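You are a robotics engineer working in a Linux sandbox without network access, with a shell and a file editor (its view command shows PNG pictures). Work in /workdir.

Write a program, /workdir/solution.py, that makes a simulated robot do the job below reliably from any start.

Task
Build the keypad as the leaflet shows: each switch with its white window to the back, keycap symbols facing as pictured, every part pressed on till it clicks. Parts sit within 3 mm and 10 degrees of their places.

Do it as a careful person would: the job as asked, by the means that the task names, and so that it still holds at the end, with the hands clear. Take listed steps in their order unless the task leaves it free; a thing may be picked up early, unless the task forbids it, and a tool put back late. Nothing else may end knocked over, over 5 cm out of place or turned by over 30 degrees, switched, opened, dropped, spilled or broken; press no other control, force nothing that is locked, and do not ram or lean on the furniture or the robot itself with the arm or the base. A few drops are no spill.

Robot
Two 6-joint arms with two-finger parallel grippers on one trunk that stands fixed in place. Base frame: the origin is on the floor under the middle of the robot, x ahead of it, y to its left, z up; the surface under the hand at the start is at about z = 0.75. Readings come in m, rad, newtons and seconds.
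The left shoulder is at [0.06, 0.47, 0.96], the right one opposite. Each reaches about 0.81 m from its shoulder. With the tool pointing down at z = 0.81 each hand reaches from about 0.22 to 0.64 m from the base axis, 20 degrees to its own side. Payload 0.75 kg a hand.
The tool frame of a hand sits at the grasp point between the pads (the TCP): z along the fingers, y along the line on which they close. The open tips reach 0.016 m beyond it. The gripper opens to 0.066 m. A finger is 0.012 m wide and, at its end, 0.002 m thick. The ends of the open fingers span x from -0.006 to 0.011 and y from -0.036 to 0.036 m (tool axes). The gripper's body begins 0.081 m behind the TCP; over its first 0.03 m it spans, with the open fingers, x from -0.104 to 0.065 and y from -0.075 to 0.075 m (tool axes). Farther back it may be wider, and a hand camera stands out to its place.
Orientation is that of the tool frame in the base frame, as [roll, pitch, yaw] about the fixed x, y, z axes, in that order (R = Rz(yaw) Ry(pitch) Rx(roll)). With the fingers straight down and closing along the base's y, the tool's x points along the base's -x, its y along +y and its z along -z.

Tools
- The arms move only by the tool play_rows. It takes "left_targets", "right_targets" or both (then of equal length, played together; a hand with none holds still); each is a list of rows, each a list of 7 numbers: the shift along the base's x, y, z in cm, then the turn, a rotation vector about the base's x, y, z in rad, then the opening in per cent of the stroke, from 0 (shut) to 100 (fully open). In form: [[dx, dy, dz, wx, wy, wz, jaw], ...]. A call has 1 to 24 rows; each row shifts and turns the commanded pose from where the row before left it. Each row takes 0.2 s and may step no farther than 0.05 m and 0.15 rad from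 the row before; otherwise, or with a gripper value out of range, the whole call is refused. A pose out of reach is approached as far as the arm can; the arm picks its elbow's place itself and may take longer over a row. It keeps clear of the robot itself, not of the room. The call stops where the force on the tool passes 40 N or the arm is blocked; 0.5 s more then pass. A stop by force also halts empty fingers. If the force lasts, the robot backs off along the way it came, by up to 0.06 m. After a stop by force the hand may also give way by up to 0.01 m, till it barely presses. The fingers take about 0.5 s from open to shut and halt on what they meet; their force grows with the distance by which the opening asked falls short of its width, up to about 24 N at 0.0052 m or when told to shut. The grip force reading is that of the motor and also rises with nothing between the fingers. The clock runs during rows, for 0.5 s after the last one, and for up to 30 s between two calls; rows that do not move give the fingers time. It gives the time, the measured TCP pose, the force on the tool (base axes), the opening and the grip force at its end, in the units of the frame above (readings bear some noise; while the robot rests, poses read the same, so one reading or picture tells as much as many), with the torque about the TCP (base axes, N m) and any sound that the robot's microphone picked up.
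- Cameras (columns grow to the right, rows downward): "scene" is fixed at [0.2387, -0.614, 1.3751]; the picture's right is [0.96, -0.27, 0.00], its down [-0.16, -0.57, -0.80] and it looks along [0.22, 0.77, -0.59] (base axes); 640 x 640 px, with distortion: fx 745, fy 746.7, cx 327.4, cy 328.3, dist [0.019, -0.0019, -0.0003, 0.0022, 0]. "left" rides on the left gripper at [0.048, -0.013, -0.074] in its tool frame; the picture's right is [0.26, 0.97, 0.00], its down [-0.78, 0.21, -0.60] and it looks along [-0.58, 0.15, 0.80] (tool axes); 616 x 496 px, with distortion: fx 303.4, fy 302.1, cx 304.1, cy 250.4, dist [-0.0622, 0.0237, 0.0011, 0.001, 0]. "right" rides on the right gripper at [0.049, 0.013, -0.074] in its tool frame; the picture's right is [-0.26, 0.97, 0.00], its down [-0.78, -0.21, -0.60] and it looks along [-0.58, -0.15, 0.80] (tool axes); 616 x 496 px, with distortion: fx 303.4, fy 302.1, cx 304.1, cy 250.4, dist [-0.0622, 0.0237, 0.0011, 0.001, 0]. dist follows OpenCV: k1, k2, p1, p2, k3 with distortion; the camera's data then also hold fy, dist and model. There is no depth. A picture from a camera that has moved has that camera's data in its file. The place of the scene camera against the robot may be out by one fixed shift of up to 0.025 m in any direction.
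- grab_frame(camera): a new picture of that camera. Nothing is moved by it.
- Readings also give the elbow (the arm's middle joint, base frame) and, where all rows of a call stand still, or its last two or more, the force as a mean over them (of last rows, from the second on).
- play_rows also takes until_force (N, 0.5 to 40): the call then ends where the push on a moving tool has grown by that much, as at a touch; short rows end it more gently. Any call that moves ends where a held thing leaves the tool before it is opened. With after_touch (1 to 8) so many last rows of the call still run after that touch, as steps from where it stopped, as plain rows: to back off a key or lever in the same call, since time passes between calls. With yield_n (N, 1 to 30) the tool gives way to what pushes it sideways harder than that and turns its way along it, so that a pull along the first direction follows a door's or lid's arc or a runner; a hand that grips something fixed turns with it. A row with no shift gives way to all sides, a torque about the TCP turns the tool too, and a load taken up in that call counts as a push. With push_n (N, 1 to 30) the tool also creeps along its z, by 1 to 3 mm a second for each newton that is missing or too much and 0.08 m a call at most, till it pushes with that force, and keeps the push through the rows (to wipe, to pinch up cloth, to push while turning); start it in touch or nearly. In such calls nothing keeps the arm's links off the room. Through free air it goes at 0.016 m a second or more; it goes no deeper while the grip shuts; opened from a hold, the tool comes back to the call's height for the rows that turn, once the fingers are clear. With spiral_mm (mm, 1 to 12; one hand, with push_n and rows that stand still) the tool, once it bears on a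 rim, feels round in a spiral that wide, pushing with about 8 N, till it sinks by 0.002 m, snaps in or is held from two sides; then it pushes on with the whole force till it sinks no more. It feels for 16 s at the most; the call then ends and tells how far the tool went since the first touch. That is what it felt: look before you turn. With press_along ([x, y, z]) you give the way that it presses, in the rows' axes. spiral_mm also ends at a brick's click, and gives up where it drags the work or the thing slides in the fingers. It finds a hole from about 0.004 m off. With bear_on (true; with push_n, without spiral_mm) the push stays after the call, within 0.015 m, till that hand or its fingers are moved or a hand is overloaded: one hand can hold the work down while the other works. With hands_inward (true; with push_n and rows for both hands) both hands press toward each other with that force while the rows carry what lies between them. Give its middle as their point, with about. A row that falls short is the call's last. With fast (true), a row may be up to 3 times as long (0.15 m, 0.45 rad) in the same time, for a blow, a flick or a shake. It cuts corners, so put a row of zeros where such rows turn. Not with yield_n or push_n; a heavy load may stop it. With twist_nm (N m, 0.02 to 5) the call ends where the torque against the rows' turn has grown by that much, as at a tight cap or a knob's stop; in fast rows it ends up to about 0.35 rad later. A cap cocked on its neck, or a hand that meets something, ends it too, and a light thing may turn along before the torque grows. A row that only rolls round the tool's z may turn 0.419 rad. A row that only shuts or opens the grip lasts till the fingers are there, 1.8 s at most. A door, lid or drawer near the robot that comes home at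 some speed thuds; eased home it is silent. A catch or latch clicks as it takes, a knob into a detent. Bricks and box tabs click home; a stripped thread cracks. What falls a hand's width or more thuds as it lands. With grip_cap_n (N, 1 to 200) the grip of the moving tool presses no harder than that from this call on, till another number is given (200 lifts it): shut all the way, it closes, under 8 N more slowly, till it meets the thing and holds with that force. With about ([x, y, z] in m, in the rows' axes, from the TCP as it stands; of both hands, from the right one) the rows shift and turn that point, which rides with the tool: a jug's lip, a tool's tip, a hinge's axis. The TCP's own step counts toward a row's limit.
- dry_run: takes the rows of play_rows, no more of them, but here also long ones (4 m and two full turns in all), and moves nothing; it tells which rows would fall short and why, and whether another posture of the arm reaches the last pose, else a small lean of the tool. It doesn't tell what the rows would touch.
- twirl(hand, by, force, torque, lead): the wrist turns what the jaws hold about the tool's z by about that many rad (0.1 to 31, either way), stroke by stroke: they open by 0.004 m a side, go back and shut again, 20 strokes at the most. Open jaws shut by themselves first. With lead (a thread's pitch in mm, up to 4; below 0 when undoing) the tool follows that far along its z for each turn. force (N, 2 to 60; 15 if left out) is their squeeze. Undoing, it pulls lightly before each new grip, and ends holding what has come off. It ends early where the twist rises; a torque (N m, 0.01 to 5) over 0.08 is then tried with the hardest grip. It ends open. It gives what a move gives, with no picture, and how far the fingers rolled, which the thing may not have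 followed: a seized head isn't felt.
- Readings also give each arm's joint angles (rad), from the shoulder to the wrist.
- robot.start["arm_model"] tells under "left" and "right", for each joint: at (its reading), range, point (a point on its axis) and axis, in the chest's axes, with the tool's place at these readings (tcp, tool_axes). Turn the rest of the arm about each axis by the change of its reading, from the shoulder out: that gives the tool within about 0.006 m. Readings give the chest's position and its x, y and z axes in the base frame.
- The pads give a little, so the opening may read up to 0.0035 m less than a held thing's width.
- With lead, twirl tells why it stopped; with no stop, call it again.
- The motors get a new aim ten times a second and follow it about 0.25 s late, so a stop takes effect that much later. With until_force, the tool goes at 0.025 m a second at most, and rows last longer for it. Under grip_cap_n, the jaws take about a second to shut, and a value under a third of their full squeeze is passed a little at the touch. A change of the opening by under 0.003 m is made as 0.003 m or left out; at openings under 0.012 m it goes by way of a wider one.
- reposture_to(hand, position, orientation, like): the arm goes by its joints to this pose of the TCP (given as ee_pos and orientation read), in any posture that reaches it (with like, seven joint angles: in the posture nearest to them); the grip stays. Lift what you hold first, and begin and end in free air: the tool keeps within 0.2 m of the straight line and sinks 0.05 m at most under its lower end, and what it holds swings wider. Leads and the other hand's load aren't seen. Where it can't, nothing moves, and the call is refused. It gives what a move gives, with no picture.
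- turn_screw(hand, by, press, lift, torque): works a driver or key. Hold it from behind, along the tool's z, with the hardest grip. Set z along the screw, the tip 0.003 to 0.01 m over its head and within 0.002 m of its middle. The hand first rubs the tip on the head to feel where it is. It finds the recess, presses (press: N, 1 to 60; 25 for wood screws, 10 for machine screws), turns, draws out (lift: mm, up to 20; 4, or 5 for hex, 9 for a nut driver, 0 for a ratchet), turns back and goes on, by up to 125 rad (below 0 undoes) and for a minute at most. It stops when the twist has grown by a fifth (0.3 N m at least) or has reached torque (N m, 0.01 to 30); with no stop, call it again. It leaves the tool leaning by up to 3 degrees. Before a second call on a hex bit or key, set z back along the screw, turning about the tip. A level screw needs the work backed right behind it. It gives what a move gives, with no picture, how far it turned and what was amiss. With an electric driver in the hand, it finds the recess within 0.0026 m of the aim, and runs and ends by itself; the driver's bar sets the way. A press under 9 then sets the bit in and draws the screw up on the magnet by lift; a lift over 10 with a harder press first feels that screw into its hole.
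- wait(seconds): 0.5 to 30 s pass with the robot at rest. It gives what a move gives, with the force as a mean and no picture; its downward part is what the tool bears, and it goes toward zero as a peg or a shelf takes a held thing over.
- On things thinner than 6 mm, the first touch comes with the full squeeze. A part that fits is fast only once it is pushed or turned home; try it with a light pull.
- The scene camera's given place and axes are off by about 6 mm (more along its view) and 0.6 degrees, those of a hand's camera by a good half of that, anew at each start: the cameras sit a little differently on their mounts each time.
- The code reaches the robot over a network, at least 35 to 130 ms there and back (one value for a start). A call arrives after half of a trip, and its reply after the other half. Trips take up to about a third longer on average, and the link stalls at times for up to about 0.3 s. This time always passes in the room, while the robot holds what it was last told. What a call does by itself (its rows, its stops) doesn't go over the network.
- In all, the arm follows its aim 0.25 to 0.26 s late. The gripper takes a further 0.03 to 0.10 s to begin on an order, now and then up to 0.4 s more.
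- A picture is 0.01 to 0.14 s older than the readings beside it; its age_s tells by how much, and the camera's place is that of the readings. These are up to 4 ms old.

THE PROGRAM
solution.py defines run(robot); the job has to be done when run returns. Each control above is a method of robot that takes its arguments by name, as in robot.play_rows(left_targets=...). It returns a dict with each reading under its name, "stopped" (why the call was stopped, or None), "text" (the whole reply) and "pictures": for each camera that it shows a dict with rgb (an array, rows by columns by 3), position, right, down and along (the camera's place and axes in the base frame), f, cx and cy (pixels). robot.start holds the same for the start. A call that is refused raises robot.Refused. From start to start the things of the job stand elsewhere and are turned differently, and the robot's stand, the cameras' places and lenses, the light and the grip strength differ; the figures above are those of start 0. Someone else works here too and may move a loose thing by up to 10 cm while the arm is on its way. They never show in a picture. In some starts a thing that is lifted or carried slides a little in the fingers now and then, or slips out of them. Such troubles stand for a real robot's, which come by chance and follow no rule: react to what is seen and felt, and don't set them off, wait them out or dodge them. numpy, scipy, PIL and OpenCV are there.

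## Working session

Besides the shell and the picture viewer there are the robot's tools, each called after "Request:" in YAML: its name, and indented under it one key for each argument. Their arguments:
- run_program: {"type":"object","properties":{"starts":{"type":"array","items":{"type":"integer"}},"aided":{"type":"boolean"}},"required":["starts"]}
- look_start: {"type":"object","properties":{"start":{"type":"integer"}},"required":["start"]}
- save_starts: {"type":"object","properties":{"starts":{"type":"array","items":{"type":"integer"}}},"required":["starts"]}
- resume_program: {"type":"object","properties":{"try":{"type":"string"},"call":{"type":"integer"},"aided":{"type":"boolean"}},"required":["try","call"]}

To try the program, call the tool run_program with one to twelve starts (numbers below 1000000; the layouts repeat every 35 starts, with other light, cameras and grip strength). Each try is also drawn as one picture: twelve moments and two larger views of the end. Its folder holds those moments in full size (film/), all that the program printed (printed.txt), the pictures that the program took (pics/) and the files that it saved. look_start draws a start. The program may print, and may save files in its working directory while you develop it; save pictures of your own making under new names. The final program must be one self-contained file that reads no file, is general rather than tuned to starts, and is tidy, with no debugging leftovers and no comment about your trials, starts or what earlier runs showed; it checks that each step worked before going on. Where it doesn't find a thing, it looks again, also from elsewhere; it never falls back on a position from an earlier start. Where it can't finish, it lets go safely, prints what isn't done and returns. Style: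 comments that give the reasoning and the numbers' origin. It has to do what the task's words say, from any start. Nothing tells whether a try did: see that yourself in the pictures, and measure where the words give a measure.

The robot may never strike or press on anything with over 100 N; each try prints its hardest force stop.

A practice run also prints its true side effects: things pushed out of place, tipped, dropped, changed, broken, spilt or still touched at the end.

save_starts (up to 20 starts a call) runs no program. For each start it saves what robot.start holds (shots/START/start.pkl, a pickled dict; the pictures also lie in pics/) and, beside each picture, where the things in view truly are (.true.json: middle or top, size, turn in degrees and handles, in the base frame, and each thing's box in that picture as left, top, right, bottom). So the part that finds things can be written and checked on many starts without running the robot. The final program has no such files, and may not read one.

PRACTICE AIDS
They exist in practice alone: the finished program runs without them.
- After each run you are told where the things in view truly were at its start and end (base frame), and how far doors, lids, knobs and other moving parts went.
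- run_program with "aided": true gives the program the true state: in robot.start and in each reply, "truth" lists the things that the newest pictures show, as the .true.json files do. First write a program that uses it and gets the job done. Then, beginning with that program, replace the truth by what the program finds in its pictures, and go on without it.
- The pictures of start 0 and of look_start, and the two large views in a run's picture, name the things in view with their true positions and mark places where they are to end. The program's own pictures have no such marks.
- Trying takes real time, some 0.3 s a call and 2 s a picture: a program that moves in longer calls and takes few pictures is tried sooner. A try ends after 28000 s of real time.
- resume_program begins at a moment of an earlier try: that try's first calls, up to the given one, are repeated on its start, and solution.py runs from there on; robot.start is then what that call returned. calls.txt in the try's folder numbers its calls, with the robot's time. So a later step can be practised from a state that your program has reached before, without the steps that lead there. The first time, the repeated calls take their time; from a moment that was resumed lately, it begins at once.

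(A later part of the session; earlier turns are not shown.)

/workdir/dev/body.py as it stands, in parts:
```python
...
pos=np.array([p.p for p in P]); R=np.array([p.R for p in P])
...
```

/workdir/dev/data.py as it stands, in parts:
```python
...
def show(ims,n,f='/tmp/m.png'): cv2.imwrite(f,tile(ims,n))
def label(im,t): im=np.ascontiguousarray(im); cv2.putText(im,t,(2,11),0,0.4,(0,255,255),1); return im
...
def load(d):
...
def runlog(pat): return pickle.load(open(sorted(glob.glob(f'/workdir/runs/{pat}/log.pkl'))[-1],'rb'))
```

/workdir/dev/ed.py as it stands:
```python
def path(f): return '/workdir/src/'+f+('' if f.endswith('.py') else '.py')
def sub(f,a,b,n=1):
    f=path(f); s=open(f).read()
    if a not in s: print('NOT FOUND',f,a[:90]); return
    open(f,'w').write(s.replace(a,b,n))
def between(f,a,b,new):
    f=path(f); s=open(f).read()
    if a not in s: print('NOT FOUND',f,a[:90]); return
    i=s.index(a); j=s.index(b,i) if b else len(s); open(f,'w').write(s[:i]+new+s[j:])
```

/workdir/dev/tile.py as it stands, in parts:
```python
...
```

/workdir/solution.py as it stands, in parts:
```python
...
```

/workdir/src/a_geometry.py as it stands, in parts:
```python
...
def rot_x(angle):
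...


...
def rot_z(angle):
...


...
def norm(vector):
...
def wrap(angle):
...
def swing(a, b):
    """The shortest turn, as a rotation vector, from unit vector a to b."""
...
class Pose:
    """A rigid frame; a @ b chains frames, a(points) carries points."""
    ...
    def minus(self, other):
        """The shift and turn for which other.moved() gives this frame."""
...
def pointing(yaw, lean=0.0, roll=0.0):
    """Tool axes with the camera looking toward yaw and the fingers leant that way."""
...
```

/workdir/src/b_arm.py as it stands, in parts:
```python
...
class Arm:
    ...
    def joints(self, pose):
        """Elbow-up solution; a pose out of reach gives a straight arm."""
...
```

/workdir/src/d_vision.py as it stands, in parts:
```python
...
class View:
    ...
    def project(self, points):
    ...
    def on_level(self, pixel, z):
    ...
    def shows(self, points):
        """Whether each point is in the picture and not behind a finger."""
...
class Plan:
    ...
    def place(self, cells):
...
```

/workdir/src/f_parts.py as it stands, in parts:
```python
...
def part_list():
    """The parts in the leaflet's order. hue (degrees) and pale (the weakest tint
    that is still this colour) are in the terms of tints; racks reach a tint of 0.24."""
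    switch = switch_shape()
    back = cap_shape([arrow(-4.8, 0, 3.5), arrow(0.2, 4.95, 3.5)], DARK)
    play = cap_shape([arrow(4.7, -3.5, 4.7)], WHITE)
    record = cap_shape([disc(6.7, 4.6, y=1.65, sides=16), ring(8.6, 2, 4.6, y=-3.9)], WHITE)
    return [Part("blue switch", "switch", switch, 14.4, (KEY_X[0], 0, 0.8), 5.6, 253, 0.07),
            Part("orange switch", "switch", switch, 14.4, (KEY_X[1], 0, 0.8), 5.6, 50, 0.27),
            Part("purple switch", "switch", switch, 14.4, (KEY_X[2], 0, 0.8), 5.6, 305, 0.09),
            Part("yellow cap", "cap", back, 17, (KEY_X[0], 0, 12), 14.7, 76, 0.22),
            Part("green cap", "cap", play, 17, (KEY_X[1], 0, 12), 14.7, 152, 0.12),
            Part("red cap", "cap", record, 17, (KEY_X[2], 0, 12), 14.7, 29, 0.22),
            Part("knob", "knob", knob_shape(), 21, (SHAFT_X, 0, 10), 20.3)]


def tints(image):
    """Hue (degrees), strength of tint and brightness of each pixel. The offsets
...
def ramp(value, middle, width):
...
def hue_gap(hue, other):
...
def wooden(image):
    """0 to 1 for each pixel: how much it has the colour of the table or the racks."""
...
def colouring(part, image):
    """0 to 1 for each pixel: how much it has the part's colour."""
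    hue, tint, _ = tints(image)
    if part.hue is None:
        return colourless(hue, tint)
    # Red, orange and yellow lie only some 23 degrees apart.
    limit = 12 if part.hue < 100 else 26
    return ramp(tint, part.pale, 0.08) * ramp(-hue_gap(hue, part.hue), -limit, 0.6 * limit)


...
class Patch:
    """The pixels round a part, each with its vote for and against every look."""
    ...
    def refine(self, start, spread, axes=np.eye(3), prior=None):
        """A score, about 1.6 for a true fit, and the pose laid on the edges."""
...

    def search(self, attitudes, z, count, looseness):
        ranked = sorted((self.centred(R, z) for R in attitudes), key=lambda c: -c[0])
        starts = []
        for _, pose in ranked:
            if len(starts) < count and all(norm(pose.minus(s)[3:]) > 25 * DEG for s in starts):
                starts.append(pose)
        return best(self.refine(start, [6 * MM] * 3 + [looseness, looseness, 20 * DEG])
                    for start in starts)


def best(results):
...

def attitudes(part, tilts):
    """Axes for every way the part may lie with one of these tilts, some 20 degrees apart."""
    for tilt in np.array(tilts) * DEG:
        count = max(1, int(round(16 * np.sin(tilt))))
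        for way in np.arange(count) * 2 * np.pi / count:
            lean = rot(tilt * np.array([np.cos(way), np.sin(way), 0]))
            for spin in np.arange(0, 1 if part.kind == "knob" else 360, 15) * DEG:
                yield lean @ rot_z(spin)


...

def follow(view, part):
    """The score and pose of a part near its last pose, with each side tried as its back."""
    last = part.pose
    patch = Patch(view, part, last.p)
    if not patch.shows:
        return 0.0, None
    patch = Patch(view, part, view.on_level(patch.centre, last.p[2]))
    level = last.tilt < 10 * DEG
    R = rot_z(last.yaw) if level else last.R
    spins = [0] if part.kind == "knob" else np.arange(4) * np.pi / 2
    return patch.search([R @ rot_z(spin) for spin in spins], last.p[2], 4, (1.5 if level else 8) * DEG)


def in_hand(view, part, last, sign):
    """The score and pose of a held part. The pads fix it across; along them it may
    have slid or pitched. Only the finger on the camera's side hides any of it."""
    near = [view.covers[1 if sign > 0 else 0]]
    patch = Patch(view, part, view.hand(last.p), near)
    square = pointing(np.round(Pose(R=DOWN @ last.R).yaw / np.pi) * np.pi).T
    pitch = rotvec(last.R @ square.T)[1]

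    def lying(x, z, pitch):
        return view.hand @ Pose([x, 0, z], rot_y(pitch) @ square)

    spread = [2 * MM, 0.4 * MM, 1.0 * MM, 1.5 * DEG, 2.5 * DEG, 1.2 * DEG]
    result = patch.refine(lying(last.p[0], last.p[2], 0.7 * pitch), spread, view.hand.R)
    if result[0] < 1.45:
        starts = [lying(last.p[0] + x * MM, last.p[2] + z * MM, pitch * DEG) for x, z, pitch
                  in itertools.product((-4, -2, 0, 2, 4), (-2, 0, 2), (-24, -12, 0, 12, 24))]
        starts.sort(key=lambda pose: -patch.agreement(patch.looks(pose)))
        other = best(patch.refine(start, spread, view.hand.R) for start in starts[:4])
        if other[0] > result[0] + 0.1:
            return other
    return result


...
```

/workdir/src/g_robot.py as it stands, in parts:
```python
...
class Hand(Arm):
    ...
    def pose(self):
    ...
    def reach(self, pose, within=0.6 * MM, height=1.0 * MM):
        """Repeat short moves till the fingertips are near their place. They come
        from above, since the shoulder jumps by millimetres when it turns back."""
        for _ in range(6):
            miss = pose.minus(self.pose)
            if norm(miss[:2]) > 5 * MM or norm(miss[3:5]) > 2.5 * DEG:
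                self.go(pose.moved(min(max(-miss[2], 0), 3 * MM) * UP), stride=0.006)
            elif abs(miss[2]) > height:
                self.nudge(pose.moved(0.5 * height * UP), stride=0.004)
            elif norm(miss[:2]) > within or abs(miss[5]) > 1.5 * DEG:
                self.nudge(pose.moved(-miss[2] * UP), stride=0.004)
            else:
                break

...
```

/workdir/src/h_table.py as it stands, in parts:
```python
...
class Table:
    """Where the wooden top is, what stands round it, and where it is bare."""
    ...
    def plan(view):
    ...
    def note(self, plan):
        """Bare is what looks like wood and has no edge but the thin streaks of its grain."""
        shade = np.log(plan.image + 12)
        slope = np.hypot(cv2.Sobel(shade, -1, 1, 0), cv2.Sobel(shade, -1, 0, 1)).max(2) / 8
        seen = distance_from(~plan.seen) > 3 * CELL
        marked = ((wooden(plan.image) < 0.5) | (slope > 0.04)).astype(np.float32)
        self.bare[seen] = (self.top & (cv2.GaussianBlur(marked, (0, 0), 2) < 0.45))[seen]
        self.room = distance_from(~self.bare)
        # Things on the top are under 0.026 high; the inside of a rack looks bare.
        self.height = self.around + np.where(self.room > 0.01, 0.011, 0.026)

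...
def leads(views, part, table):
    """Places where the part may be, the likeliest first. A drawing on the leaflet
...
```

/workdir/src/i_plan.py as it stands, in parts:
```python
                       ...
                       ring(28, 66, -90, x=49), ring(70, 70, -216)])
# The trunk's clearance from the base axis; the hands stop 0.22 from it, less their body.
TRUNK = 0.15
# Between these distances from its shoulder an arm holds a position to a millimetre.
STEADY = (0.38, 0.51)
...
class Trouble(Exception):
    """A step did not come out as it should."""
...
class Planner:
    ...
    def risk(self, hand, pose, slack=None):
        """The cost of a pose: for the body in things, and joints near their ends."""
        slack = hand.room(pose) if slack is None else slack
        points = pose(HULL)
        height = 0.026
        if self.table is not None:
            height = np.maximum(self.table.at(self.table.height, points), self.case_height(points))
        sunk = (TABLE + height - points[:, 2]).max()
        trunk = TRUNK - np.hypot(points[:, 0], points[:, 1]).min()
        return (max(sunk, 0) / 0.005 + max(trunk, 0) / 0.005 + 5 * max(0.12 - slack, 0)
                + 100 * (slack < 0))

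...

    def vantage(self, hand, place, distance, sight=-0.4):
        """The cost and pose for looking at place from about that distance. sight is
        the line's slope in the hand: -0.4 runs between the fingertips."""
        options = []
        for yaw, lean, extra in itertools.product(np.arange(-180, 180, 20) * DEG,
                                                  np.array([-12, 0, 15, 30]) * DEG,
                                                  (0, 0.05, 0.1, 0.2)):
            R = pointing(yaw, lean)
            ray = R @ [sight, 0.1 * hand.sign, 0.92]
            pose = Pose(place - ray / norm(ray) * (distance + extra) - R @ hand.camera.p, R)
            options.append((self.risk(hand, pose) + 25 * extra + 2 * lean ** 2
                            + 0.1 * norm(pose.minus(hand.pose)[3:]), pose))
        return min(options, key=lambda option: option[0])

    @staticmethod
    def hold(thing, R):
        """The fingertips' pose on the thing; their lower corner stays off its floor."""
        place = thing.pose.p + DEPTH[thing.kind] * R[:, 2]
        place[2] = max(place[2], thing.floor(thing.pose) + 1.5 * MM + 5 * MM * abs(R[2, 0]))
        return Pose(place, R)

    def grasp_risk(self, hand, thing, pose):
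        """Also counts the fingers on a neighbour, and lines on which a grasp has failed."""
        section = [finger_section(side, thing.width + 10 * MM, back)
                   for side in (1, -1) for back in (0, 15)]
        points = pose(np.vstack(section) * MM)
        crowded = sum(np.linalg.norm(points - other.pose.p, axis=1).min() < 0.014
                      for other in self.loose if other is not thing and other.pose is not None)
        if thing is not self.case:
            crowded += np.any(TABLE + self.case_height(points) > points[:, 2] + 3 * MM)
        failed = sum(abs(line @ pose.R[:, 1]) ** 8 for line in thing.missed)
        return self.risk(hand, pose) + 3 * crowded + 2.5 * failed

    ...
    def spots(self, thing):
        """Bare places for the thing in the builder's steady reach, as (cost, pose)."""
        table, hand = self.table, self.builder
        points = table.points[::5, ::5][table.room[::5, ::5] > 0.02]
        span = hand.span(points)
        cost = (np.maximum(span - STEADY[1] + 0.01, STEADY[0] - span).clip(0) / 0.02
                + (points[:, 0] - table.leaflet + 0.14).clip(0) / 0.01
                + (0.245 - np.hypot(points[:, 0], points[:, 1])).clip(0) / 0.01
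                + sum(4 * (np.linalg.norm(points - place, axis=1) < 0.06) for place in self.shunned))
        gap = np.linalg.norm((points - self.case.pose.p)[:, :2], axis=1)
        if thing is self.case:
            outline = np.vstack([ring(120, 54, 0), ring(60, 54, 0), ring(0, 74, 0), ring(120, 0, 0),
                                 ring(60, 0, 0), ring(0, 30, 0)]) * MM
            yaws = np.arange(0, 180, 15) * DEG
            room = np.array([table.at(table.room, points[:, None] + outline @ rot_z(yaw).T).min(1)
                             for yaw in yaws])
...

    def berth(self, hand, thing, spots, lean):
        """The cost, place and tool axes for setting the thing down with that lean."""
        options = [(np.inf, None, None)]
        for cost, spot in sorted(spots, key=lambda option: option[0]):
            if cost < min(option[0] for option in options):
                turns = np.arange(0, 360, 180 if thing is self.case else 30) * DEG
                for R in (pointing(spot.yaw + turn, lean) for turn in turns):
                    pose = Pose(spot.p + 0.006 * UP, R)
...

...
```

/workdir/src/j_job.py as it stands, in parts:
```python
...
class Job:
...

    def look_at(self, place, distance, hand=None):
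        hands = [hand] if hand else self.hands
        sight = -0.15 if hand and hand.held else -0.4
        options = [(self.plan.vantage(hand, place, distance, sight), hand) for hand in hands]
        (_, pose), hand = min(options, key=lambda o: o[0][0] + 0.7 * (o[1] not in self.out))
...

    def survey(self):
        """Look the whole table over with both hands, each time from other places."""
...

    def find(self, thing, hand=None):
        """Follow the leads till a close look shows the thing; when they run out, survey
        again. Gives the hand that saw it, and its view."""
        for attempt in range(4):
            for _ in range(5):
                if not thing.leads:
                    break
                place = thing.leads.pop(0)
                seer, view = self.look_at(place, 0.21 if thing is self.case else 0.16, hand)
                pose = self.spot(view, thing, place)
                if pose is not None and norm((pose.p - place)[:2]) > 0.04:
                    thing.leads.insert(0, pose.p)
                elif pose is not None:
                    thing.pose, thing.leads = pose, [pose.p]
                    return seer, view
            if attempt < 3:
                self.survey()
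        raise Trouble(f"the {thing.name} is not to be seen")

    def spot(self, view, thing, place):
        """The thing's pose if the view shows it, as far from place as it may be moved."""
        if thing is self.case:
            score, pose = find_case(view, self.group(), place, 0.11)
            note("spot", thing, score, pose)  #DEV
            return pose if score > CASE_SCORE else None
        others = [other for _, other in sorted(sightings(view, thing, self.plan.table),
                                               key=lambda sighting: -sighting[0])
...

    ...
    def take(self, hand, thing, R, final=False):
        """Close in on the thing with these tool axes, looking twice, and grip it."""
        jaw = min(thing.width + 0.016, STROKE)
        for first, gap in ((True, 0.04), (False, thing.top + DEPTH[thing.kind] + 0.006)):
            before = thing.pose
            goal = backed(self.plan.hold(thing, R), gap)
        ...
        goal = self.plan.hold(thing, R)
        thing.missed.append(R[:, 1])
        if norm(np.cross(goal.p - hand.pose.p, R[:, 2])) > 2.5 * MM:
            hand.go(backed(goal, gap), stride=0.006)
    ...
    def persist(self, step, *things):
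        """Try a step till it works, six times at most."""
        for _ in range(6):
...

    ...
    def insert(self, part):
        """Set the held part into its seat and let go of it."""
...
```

```bash
cd /workdir && cat >> dev/body.py <<'E'
print('---')
def pen(v):
    Z=v[-1]; v=v[:-1].reshape(-1,4); pts=pos[:,None]+np.einsum('nij,kj->nki',R,v[:,:3])
    dx=pts[...,0]-0.1; dz=(pts[...,2]-Z).clip(0)
    return v[:,3]-0.1-np.where(dx>0,np.hypot(dx,dz),np.where(dz>0,dz,dx))
for v0 in ([[0,0,-.2,.2],[.05,0,-.1,.18],[-.08,0,-.12,.17],[0,.06,-.11,.15],[0,-.06,-.11,.15]],[[0,0,-.2,.19],[0,0,-.1,.21]]):
  for Z in (.88,.95):
    w0=np.r_[np.ravel(v0),Z]
    r=minimize(loss,w0,args=(w0,),method='BFGS'); m=pen(r.x).max(1)
    print(r.fun,r.x*1000,'\n missed',np.sort(m[bad])[:6]*1000,'false',np.sort(m[~bad])[::-1][:8]*1000)
low=pos[:,2]<0.81
for name,m in (('hull',Hs[...,0].min(1)),('p100',np.array([p([0,0,-.1])[0] for p in P])),('p130',np.array([p([0,0,-.13])[0] for p in P]))):
    print(name,np.sort(m[bad&low])[::-1][:10]*1000,np.sort(m[~bad&low])[:10]*1000)
E
python dev/body.py | sed -n '/---/,$p'
```

```text
---
52.947110993184175 [   0.7   -9.7 -195.3  201.4    7.6   -6.1  -43.5  224.7 -108.9    1.8 -137.2  179.9   -2.6   57.   -63.8  197.5  -10.2  -58.3  -66.9  192.2  817.2] 
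 missed [-15.4  -9.4  -8.5  -5.6  -2.6  -2.4] false [7.6 6.7 5.9 2.6 2.3 0.9 0.9 0.1]
72.14319203086689 [ -29.5    3.8 -156.2  235.8    6.    -8.9  -31.8  211.6  -79.7   -0.2 -119.6  170.5   -8.2   64.5  -62.2  187.2  -15.7  -69.6  -64.6  176.8  835.2] 
 missed [-16.2 -15.4 -12.6  -7.   -3.8  -3.1] false [20.5 14.   6.9  1.7  1.7  1.7  1.3  1.1]
93.57180038554884 [  -0.    -0.  -200.   190.   -11.4    0.8  -67.3  253.6  794.9] 
 missed [-28.3 -25.7 -16.3 -13.9  -9.3  -9. ] false [30.8 25.5 16.3 12.6  9.   8.8  5.4  4. ]
72.41062825550554 [ -46.8   37.4 -153.   254.5    2.5   -0.2  -47.9  237.9  800.8] 
 missed [-9.6 -6.5 -3.9 -3.1 -3.1 -2.8] false [11.8  9.2  8.8  8.8  8.2  7.2  5.7  3.2]
hull [178.  175.7 174.4 172.8 169.2 168.9 168.8 166.4 165.3 164.2] [104.8 105.2 108.7 115.4 119.5 122.1 127.2 135.3 140.7 153.6]
p100 [270.9 251.2 251.2 251.1 248.5 248.4 248.1 246.9 246.4 245.5] [214.2 214.6 222.2 222.2 225.1 227.8 228.1 231.5 232.6 233. ]
p130 [266.  264.1 258.9 258.1 257.4 257.2 255.4 253.3 252.7 251.6] [195.1 195.4 203.8 207.2 214.5 219.  221.2 225.5 225.8 228.1]
```

```bash
cd /workdir && python - <<'E'
import sys; sys.path.insert(0,'dev')
from ed import *
between('i_plan',"# The trunk's clearance","# Between these",'''# Balls on the hand (centre and radius, mm) that the robot holds off a crosswise edge of
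# its own body at this x and z; fitted to what dry_run tells.
BALLS = MM * np.array([[0, 0, -195, 101], [8, -6, -44, 125], [-109, 0, -137, 80],
                       [-5, 58, -65, 97], [-5, -58, -65, 97]])
BODY_EDGE = (0.1, 0.817)
''')
sub('i_plan','''        trunk = TRUNK - np.hypot(points[:, 0], points[:, 1]).min()
''','''        gaps = (pose(BALLS[:, :3])[:, ::2] - BODY_EDGE).clip(0)
        trunk = (BALLS[:, 3] + 0.006 - np.hypot(*gaps.T)).max()
''')
sub('i_plan','''(0.245 - np.hypot(points[:, 0], points[:, 1])).clip(0)''','''(0.255 - points[:, 0]).clip(0)''')
E
echo "import sys; sys.path.insert(0,'/workdir/dev'); from watch import run" > solution.py
cat > dev/rk.py <<'E'
import sys; sys.path.insert(0,'/workdir/dev')
from data import *
from j_job import *
ims=[]
for f in sorted(glob.glob('runs/02[2-7]*/log.pkl')):
    L=pickle.load(open(f,'rb'))
    if 'campose' not in L[0] or len(L)<8: continue
    T=L[7]['truth']; R=[];W=[]
    for d in L[:8]:
        v=load(d); pl=Table.plan(v); h,t,b=tints(pl.image); rack=np.zeros(h.shape,bool); near=rack.copy()
        for n in('switch rack','cap rack'):
            if n not in T: continue
            loc=np.abs(Pose(T[n]['centre'],rot_z(T[n]['yaw']*DEG)).inv()(pl.points))
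            rack|=(loc[...,1]<.035)&(loc[...,0]<.055); near|=(loc[...,1]<.075)&(loc[...,0]<.095)
        w=(wooden(pl.image)>.5)&pl.seen&~near&(pl.points[...,0]>.25)&(pl.points[...,0]<.53)&(abs(pl.points[...,1]-.1)<.25)
        if (rack&pl.seen).sum()>300 and w.sum()>300: R.append([np.median(x[rack&pl.seen]) for x in(h,t*100,b)]); W.append([np.median(x[w]) for x in (h,t*100,b)]+[np.percentile(h[w],97)])
    R,W=np.array(R),np.array(W); print(f[5:17],'rack',R.min(0),R.max(0),'wood',W.min(0),W.max(0),'ratio',(R[:,2]/W[:,2]).min().round(2))
E
python dev/rk.py
```

```text
Traceback (most recent call last):
  File "/workdir/dev/rk.py", line 10, in <module>
    v=load(d); pl=Table.plan(v); h,t,b=tints(pl.image); rack=np.zeros(h.shape,bool); near=rack.copy()
  File "/workdir/dev/data.py", line 25, in load
    rgb=cv2.imdecode(d['png'],1).astype('f')
                     ~^^^^^^^
KeyError: 'png'
```

```bash
cd /workdir && python - <<'E'
s=open('dev/rk.py').read()
s=s.replace("'campose' not in L[0]","'png' not in L[0]").replace("v=load(d);","v=load(d); v.image*=[e['gains'] for e in L if e['side']==d['side']][-1]/d['gains'];")
open('dev/rk.py','w').write(s)
E
python dev/rk.py
```

```text
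024_start443 rack [59.4 17.8 96.5] [ 61.9  18.6 136.2] wood [50.3 11.5 73.2 52.7] [ 52.3  13.8 102.   53.9] ratio 0.95
025_start478 rack [58.9 18.  75.4] [ 60.2  18.6 112.9] wood [50.3 11.3 62.1 52.7] [52.3 13.5 83.9 53.2] ratio 0.9
025_start513 rack [58.8 17.7 66. ] [ 60.5  18.5 117. ] wood [49.4 11.3 56.4 52.8] [52.1 13.6 76.1 54.1] ratio 0.91
026_start51/ rack [59.8 18.1 74. ] [ 63.1  19.9 128.3] wood [50.3 10.9 65.  52.6] [51.9 14.4 84.1 53.8] ratio 1.14
026_start56/ rack [59.1 18.8 90.8] [ 62.5  19.7 151.9] wood [50.7 11.4 80.1 52.2] [52.3 14.1 98.3 53.6] ratio 1.11
027_start47/ rack [ 60.1  18.5 107.2] [ 62.7  20.  130.6] wood [50.6 11.3 76.6 52.6] [52.3 14.3 85.4 61.9] ratio 1.27
027_start58/ rack [59.2 17.6 57.4] [ 61.3  18.3 111.8] wood [49.7 11.3 53.1 52.8] [52.  13.6 76.9 54. ] ratio 0.9
```

```bash
cd /workdir && cat > dev/gl.py <<'E'
import sys; sys.path.insert(0,'/workdir/dev')
from data import *
from j_job import *
L=runlog(sys.argv[1]); ims=[]; rows=[[],[],[],[]]
for i in map(int,sys.argv[2:]):
    d=L[i]; v=load(d); n=[n for n in d['notes'] if n[1]!='case'][0]; u=v.project(np.array(d['truth'][n[1]]['centre'])+[.002,.003,0]).astype(int); h=45
    im=cv2.GaussianBlur(v.image,(0,0),.7)[max(u[1]-h,0):u[1]+h,u[0]-h:u[0]+h]; hue,t,b=tints(im); ch=t*b
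    up=lambda a:cv2.resize(a,(270,270),interpolation=cv2.INTER_NEAREST); cm=lambda a:cv2.applyColorMap(np.clip(a*255,0,255).astype('uint8'),cv2.COLORMAP_JET)
    for r,a in zip(rows,(np.clip(im[...,::-1],0,255).astype('uint8'),cm(t/.4),cm(ch/np.median(ch)/3),cm((hue-20)/60))): r.append(label(up(a),f'{i}'))
    print(i,im.max((0,1)),np.median(t).round(2))
show(sum(rows,[]),len(rows[0]))
E
grep -n "orange switch" runs/027_start47/out.txt | grep "spot\|track" | cut -c1-60 | tail -12; python dev/gl.py 027_start47 33 34 36 46
```

```text
76:253s v48 spot orange switch -0.12 [309.7  51.3 760.3] y11
78:288s v57 spot orange switch 1.57 [309.3  46.4 759.6] y-14
79:303s v58 track orange switch 0.0 [311.7  51.7 757.7] y121
82:314s v60 spot orange switch -0.55 [314.6  57.9 760.6] y64
84:349s v69 spot orange switch 1.62 [309.2  46.6 759.6] y-14
85:364s v70 track orange switch 0.59 [311.8  52.  758.3] y-1
88:374s v72 spot orange switch -0.07 [311.2  53.5 757.9] y-1
90:410s v81 spot orange switch 1.59 [309.2  46.5 760.1] y-14
91:424s v82 track orange switch 0.54 [311.6  51.2 756.8] y-1
94:435s v84 spot orange switch -0.16 [310.6  51.3 762.6] y-7
96:471s v93 spot orange switch 1.58 [309.2  46.5 759.5] y-14
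97:486s v94 track orange switch 0.49 [311.2  51.3 755.6] y-1
33 [204.2 185.9 169.7] 0.12
34 [126.8  85.2  76.2] 0.12
36 [207.1 193.4 178.9] 0.11
46 [132.6 106.5  97.6] 0.12
```

View /tmp/m.png

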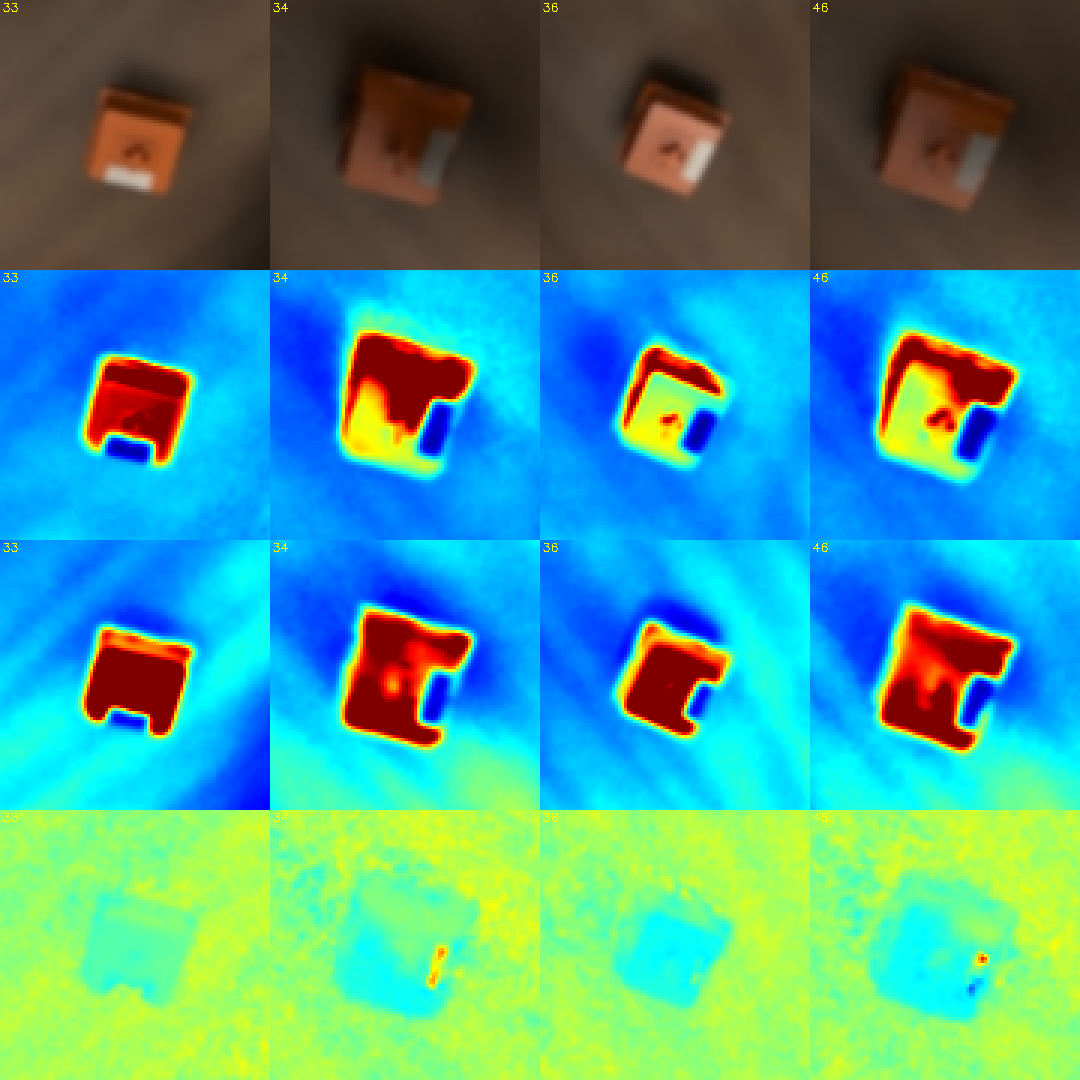

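```bash
cd /workdir && cat > dev/reg.py <<'E'
"""reg.py PATTERN [filter]: re-run the part fits on logged views; prints the doubtful ones."""
import sys,time; sys.path.insert(0,'/workdir/dev')
from data import *
from j_job import *
from multiprocessing import Pool
flt=sys.argv[2] if len(sys.argv)>2 else ''
def job(f):
    L=pickle.load(open(f,'rb')); out=[]; rng=np.random.default_rng(0)
    if 'png' not in L[0]: return out
    for i,d in enumerate(L):
        for n in d['notes']:
            if n[1]=='case' or n[0] not in('spot','track') or n[1] not in d['truth']: continue
            t=d['truth'][n[1]]; c=np.array(t['centre']); p={p.name:p for p in part_list()}[n[1]]
            if not eval(flt or 'True',dict(t=t,n=n,T=t['tilt'],name=n[1],what=n[0])): continue
            v=load(d)
            if not v.shows(c) or norm(c-v.pose.p)>.3: continue
            if n[0]=='spot': s,pose=recognise(v,p,np.r_[c[:2]+rng.normal(0,.004,2),TABLE+.012])
            else:
                if norm(n[4].p-c)>.015 or abs(n[4].tilt/DEG-t['tilt'])>20: continue
                p.pose=n[4]; s,pose=follow(v,p)
            e=np.zeros(5) if pose is None else np.r_[(pose.p-c)*1000,wrap(pose.yaw-t['yaw']*DEG)/DEG*(t['tilt']<40 and p.kind!='knob'),pose.tilt/DEG-t['tilt']]
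            out.append((f.split('/')[1],i,n[0],n[1],t['tilt'],s,e))
    return out
if __name__=='__main__':
    t0=time.time(); R=sum(Pool(2).map(job,sorted(sum((glob.glob(f'runs/{p}/log.pkl') for p in sys.argv[1].split(',')),[])),1),[])
    bad=[r for r in R if r[5]<1.2 or norm(r[6][:2])>7 or abs(r[6][2])>6.5 or abs(r[6][3])>7 or abs(r[6][4])>10]
    for r in bad[:30]: print(*r[:5],round(r[5],2),r[6])
    print(len(bad),'of',len(R),'mean score %.3f'%np.mean([r[5] for r in R]),'z sd %.2f'%np.std([r[6][2] for r in R]),'%.0fs'%(time.time()-t0))
E
python dev/reg.py '02[3-7]*' | tail -1
python - <<'E'
import sys; sys.path.insert(0,'dev')
from ed import *
sub('f_parts','''    return ramp(tint, part.pale, 0.08) * ramp(''','''    # Wood and racks come in hues round 57, where it takes a stronger tint to stand out.
    pale = part.pale + 0.11 * np.exp(-(hue_gap(hue, 57) / 9) ** 2)
    return ramp(tint, pale, 0.08) * ramp(''')
sub('f_parts','5.6, 50, 0.27','5.6, 47, 0.17')
sub('f_parts','14.7, 76, 0.22','14.7, 76, 0.17')
sub('f_parts','14.7, 29, 0.22','14.7, 29, 0.17')
sub('f_parts','''are in the terms of tints; racks reach a tint of 0.24."""''','''are in the terms of tints; glare weakens them."""''')
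between('f_parts','def attitudes(','def follow(','''def leaning(part, tilts):
    """Axes, some 20 degrees apart, of a part that leans any way by one of these tilts."""
    for tilt in np.array(tilts) * DEG:
        count = max(1, int(round(16 * np.sin(tilt))))
        for way in np.arange(count) * 2 * np.pi / count:
            lean = rot(tilt * np.array([np.cos(way), np.sin(way), 0]))
            for spin in np.arange(0, 1 if part.kind == "knob" else 360, 15) * DEG:
                yield lean @ rot_z(spin)


def tipped(part, tilts):
    """Axes of a part that has tipped over one of its edges by one of these tilts."""
    spins = [0] if part.kind == "knob" else [0, 90, 180, 270]
    for way, tilt, spin in itertools.product(range(0, 360, 15), tilts, spins):
        yield rot_z(way * DEG) @ rot_x(tilt * DEG) @ rot_z(spin * DEG)


def recognise(view, part, place):
    """The score and pose of the part, if its colour shows near place. Most parts
    stand upright, so another attitude has to fit clearly better."""
    patch = Patch(view, part, place)
    for _ in range(2):
        if not patch.shows:
            return 0.0, None
        patch = Patch(view, part, view.on_level(patch.centre, place[2]))
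    # A switch may also rest on its pin or its stem and one edge.
    rests = {"switch": [29, 98, 150], "cap": [103], "knob": [90]}[part.kind]
    results = [patch.search(leaning(part, [0]), place[2], 4, 1.5 * DEG),
               patch.search(leaning(part, [180]), place[2], 2, 1.5 * DEG),
               patch.search(tipped(part, rests), place[2], 5, 4 * DEG),
               patch.search(leaning(part, [25, 45]), place[2], 4, 10 * DEG)]
    recognise.last = results  #DEV
    doubts = [0, 0.04, 0.08, 0.1 if results[3][1].tilt > 12 * DEG else 9]
    return results[np.argmax([score - doubt for (score, _), doubt in zip(results, doubts)])]


''')
sub('h_table','''        marked = ((wooden(plan.image) < 0.5) | (slope > 0.04)).astype(np.float32)
''','''        # The racks are of a yellower wood, with a hue of 60 against the table's 52.
        rack = tints(cv2.GaussianBlur(plan.image, (0, 0), 2))[0] > 56.5
        marked = ((wooden(plan.image) < 0.5) | (slope > 0.04) | rack).astype(np.float32)
''')
sub('h_table','''        # Things on the top are under 0.026 high; the inside of a rack looks bare.
        self.height = self.around + np.where(self.room > 0.01, 0.011, 0.026)''','''        # Things on the top are under 0.026 high; 0.008 is a margin.
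        self.height = self.around + np.where(self.room > 0.01, 0.008, 0.026)''')
E
python dev/reg.py '02[3-7]*'
```

```text
42 of 177 mean score 1.549 z sd 2.16 43s
024_start443 48 track orange switch 106 1.39 [ 7.   6.4  5.2 -0.  -0.4]
024_start443 51 track orange switch 106 1.88 [ 7.5  6.1  0.1 -0.   2. ]
024_start443 52 track orange switch 106 1.94 [ 7.   5.3 -0.8  0.  -0. ]
024_start443 55 track orange switch 106 1.82 [ 7.2  6.5 -0.1 -0.  -1.7]
024_start443 58 track orange switch 106 1.89 [6.4 6.6 1.5 0.  1.4]
024_start443 61 track orange switch 106 1.93 [7.2 6.4 1.  0.  1. ]
024_start443 62 track orange switch 106 1.96 [ 6.5  5.7 -0.1  0.   0.1]
024_start443 65 track orange switch 106 1.92 [ 7.2  6.5  1.6 -0.  -0.1]
026_start56 10 spot blue switch 92 1.04 [-4.7 -2.4  5.4 -0.   0.7]
026_start56 11 track blue switch 92 1.58 [-7.3  9.1  1.1 -0.  -1.3]
026_start56 12 track blue switch 92 1.55 [-4.7 10.5 -0.7 -0.  -2.2]
026_start56 18 track blue switch 0 1.79 [ 0.8 -5.2  7.1  4.   0.9]
026_start56 20 track blue switch 0 1.44 [-7.  -0.5  2.3  4.5  0.8]
026_start56 23 track blue switch 0 1.62 [-0.1 -7.1  7.6  5.1  0.8]
026_start56 24 track blue switch 0 1.58 [ 0.4 -6.3  7.7  4.8  0.7]
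026_start56 25 spot blue switch 25 1.44 [-3.6 -3.5  9.8 12.9  2.3]
026_start56 27 track blue switch 25 1.46 [ 0.7  1.4  6.   7.  -0.8]
026_start56 28 spot blue switch 25 1.16 [ 1.4 -0.1  1.   2.5 -2.8]
026_start56 41 track blue switch 0 1.6 [-6.3 -4.7  2.8  3.6  0.2]
026_start56 42 track blue switch 0 1.7 [-6.3 -4.2  3.6  4.1  0.4]
026_start56 44 track blue switch 0 1.46 [-10.8  -0.8  -0.1   3.4   0.3]
026_start56 45 track blue switch 0 1.53 [-8.6  3.5 -2.6  4.1  0.4]
026_start56 49 spot blue switch 36 0.0 [0. 0. 0. 0. 0.]
026_start56 59 track blue switch 106 1.84 [-9.5  3.1  0.8  0.  -1.8]
026_start56 60 track blue switch 106 1.72 [-6.9  4.3 -1.7 -0.  -4.3]
027_start58 77 track green cap 180 0.7 [ 8.   2.2  6.8 -0.  -6.6]
027_start58 88 track green cap 104 1.56 [ 3.8  6.5  9.4  0.  -1.6]
027_start58 89 track green cap 104 1.5 [ 3.1  6.5 10.7  0.  -2.7]
027_start58 91 spot green cap 104 1.53 [ 2.5  3.6  6.7 -0.  -2. ]
29 of 177 mean score 1.640 z sd 2.10 30s
```

```bash
cd /workdir && python - <<'E'
import sys; sys.path.insert(0,'dev')
from ed import *
between('f_parts','''    level = last.tilt < 10 * DEG''','''def in_hand(''','''    axis, R, looseness = last.R[:, 2], last.R, 6 * DEG
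    if abs(axis[2]) > np.cos(10 * DEG):
        R, looseness = rot(swing(axis, np.sign(axis[2]) * UP)) @ R, 1.5 * DEG
    spins = [0] if part.kind == "knob" else np.arange(4) * np.pi / 2
    return best([patch.search([R @ rot_z(spin) for spin in spins], last.p[2], 4, looseness),
                 patch.settle(Pose(last.p, R), looseness)])


''')
sub('f_parts','''    def search(self''','''    def settle(self, start, looseness):
        return self.refine(start, [6 * MM] * 3 + [looseness, looseness, 20 * DEG])

    def search(self''')
sub('f_parts','''        return best(self.refine(start, [6 * MM] * 3 + [looseness, looseness, 20 * DEG])
                    for start in starts)''','''        return best(self.settle(start, looseness) for start in starts)''')
sub('i_plan','''        place = thing.pose.p + DEPTH[thing.kind] * R[:, 2]
''','''        # A part on its side is taller, and its distance is judged less well.
        depth = DEPTH[thing.kind] + 3 * MM * (abs(thing.pose.R[2, 2]) < 0.5)
        place = thing.pose.p + depth * R[:, 2]
''')
sub('i_plan','''        failed = sum(abs(line @ pose.R[:, 1]) ** 8 for line in thing.missed)
        return self.risk(hand, pose) + 3 * crowded + 2.5 * failed''','''        alike = np.array([line @ pose.R[:, 1] for line in thing.missed])
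        return self.risk(hand, pose) + 3 * crowded + (alike ** 8 * (2 + 0.5 * alike)).sum()''')
sub('i_plan','''distance, sight=-0.4):
        """The cost and pose for looking at place from about that distance. sight is
        the line's slope in the hand: -0.4 runs between the fingertips."""
''','''distance, anew):
        """The cost and pose for looking at place from about that distance; if anew, from
        another side than now. The line of sight passes between the fingertips, or over
        what they hold."""
''')
sub('i_plan','[sight, 0.1 * hand.sign','[-0.15 if hand.held else -0.4, 0.1 * hand.sign')
sub('i_plan','+ 0.1 * norm(pose.minus(hand.pose)[3:]), pose))','+ (-0.4 if anew else 0.1) * norm(pose.minus(hand.pose)[3:]), pose))')
sub('i_plan','''spots, lean):
        """The cost, place and tool axes for setting the thing down with that lean."""
''','''spots, lean):
        """The cost, place and tool axes for setting the thing down with that lean. One
        that lies on its head has to be taken once more there, leaning the other way."""
        leans = [lean] + [(-27 if lean > 0 else 35) * DEG] * (thing.pose.tilt > 125 * DEG)
''')
between('i_plan','''                for R in (pointing(spot.yaw + turn, lean) for turn in turns):''','''        return min(options, key=lambda option: option[0])

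    @staticmethod
    def tilt_cost''','''                for turn in turns:
                    poses = [Pose(spot.p + 0.006 * UP, pointing(spot.yaw + turn, each)) for each in leans]
                    options.append((cost + max(self.risk(hand, pose) for pose in poses)
                                    + 0.05 * abs(hand.joints(poses[0])[5]), spot.p, poses[0].R))
''')
sub('j_job','''distance, hand=None):
        hands = [hand] if hand else self.hands
        sight = -0.15 if hand and hand.held else -0.4
        options = [(self.plan.vantage(hand, place, distance, sight), hand) for hand in hands]''','''distance, hand=None, anew=False):
        hands = [hand] if hand else self.hands
        options = [(self.plan.vantage(hand, place, distance, anew), hand) for hand in hands]''')
between('j_job','''    def find(self''','''    def spot(self''','''    def find(self, thing, hand=None):
        """Follow the leads till a close look shows the thing; when they run out, survey
        again. Gives the hand that saw it, and its view."""
        distance = 0.21 if thing is self.case else 0.16
        for attempt in range(4):
            for step in range(5):
                if not thing.leads:
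                    break
                place = thing.leads.pop(0)
                seer, view = self.look_at(place, distance, hand)
                pose = self.spot(view, thing, place)
                if pose is None and step == 0:
                    # Glare and shadows look different from another side.
                    seer, view = self.look_at(place, distance + 0.04, hand, anew=True)
                    pose = self.spot(view, thing, place)
                if pose is not None and norm((pose.p - place)[:2]) > 0.04:
                    thing.leads.insert(0, pose.p)
                    thing.missed = []
                elif pose is not None:
                    thing.pose, thing.leads = pose, [pose.p]
                    return seer, view
            if attempt < 3:
                self.survey()
        raise Trouble(f"the {thing.name} is not to be seen")

''')
sub('j_job','''        thing.missed.append(R[:, 1])
''','')
sub('j_job','''        jaw = min(thing.width + 0.016, STROKE)
''','''        jaw = min(thing.width + 0.016, STROKE)
        thing.missed.append(R[:, 1])
''')
sub('j_job','for _ in range(6):\n            try:\n                step','for _ in range(8):\n            try:\n                step')
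sub('j_job','six times','eight times')
E
python dev/reg.py '027*' 'T>20 or "orange" in name' | tail -8
```

```text
027_start58 77 track green cap 180 0.82 [ 4.1  1.3  5.   0.  -1.4]
027_start58 88 track green cap 104 1.57 [ 3.9  6.4  9.4  0.  -1.5]
027_start58 89 track green cap 104 1.53 [ 2.9  6.4 11.5  0.  -2.5]
027_start58 91 spot green cap 104 1.53 [ 2.5  3.6  6.7 -0.  -2. ]
4 of 44 mean score 1.610 z sd 2.30 8s
```

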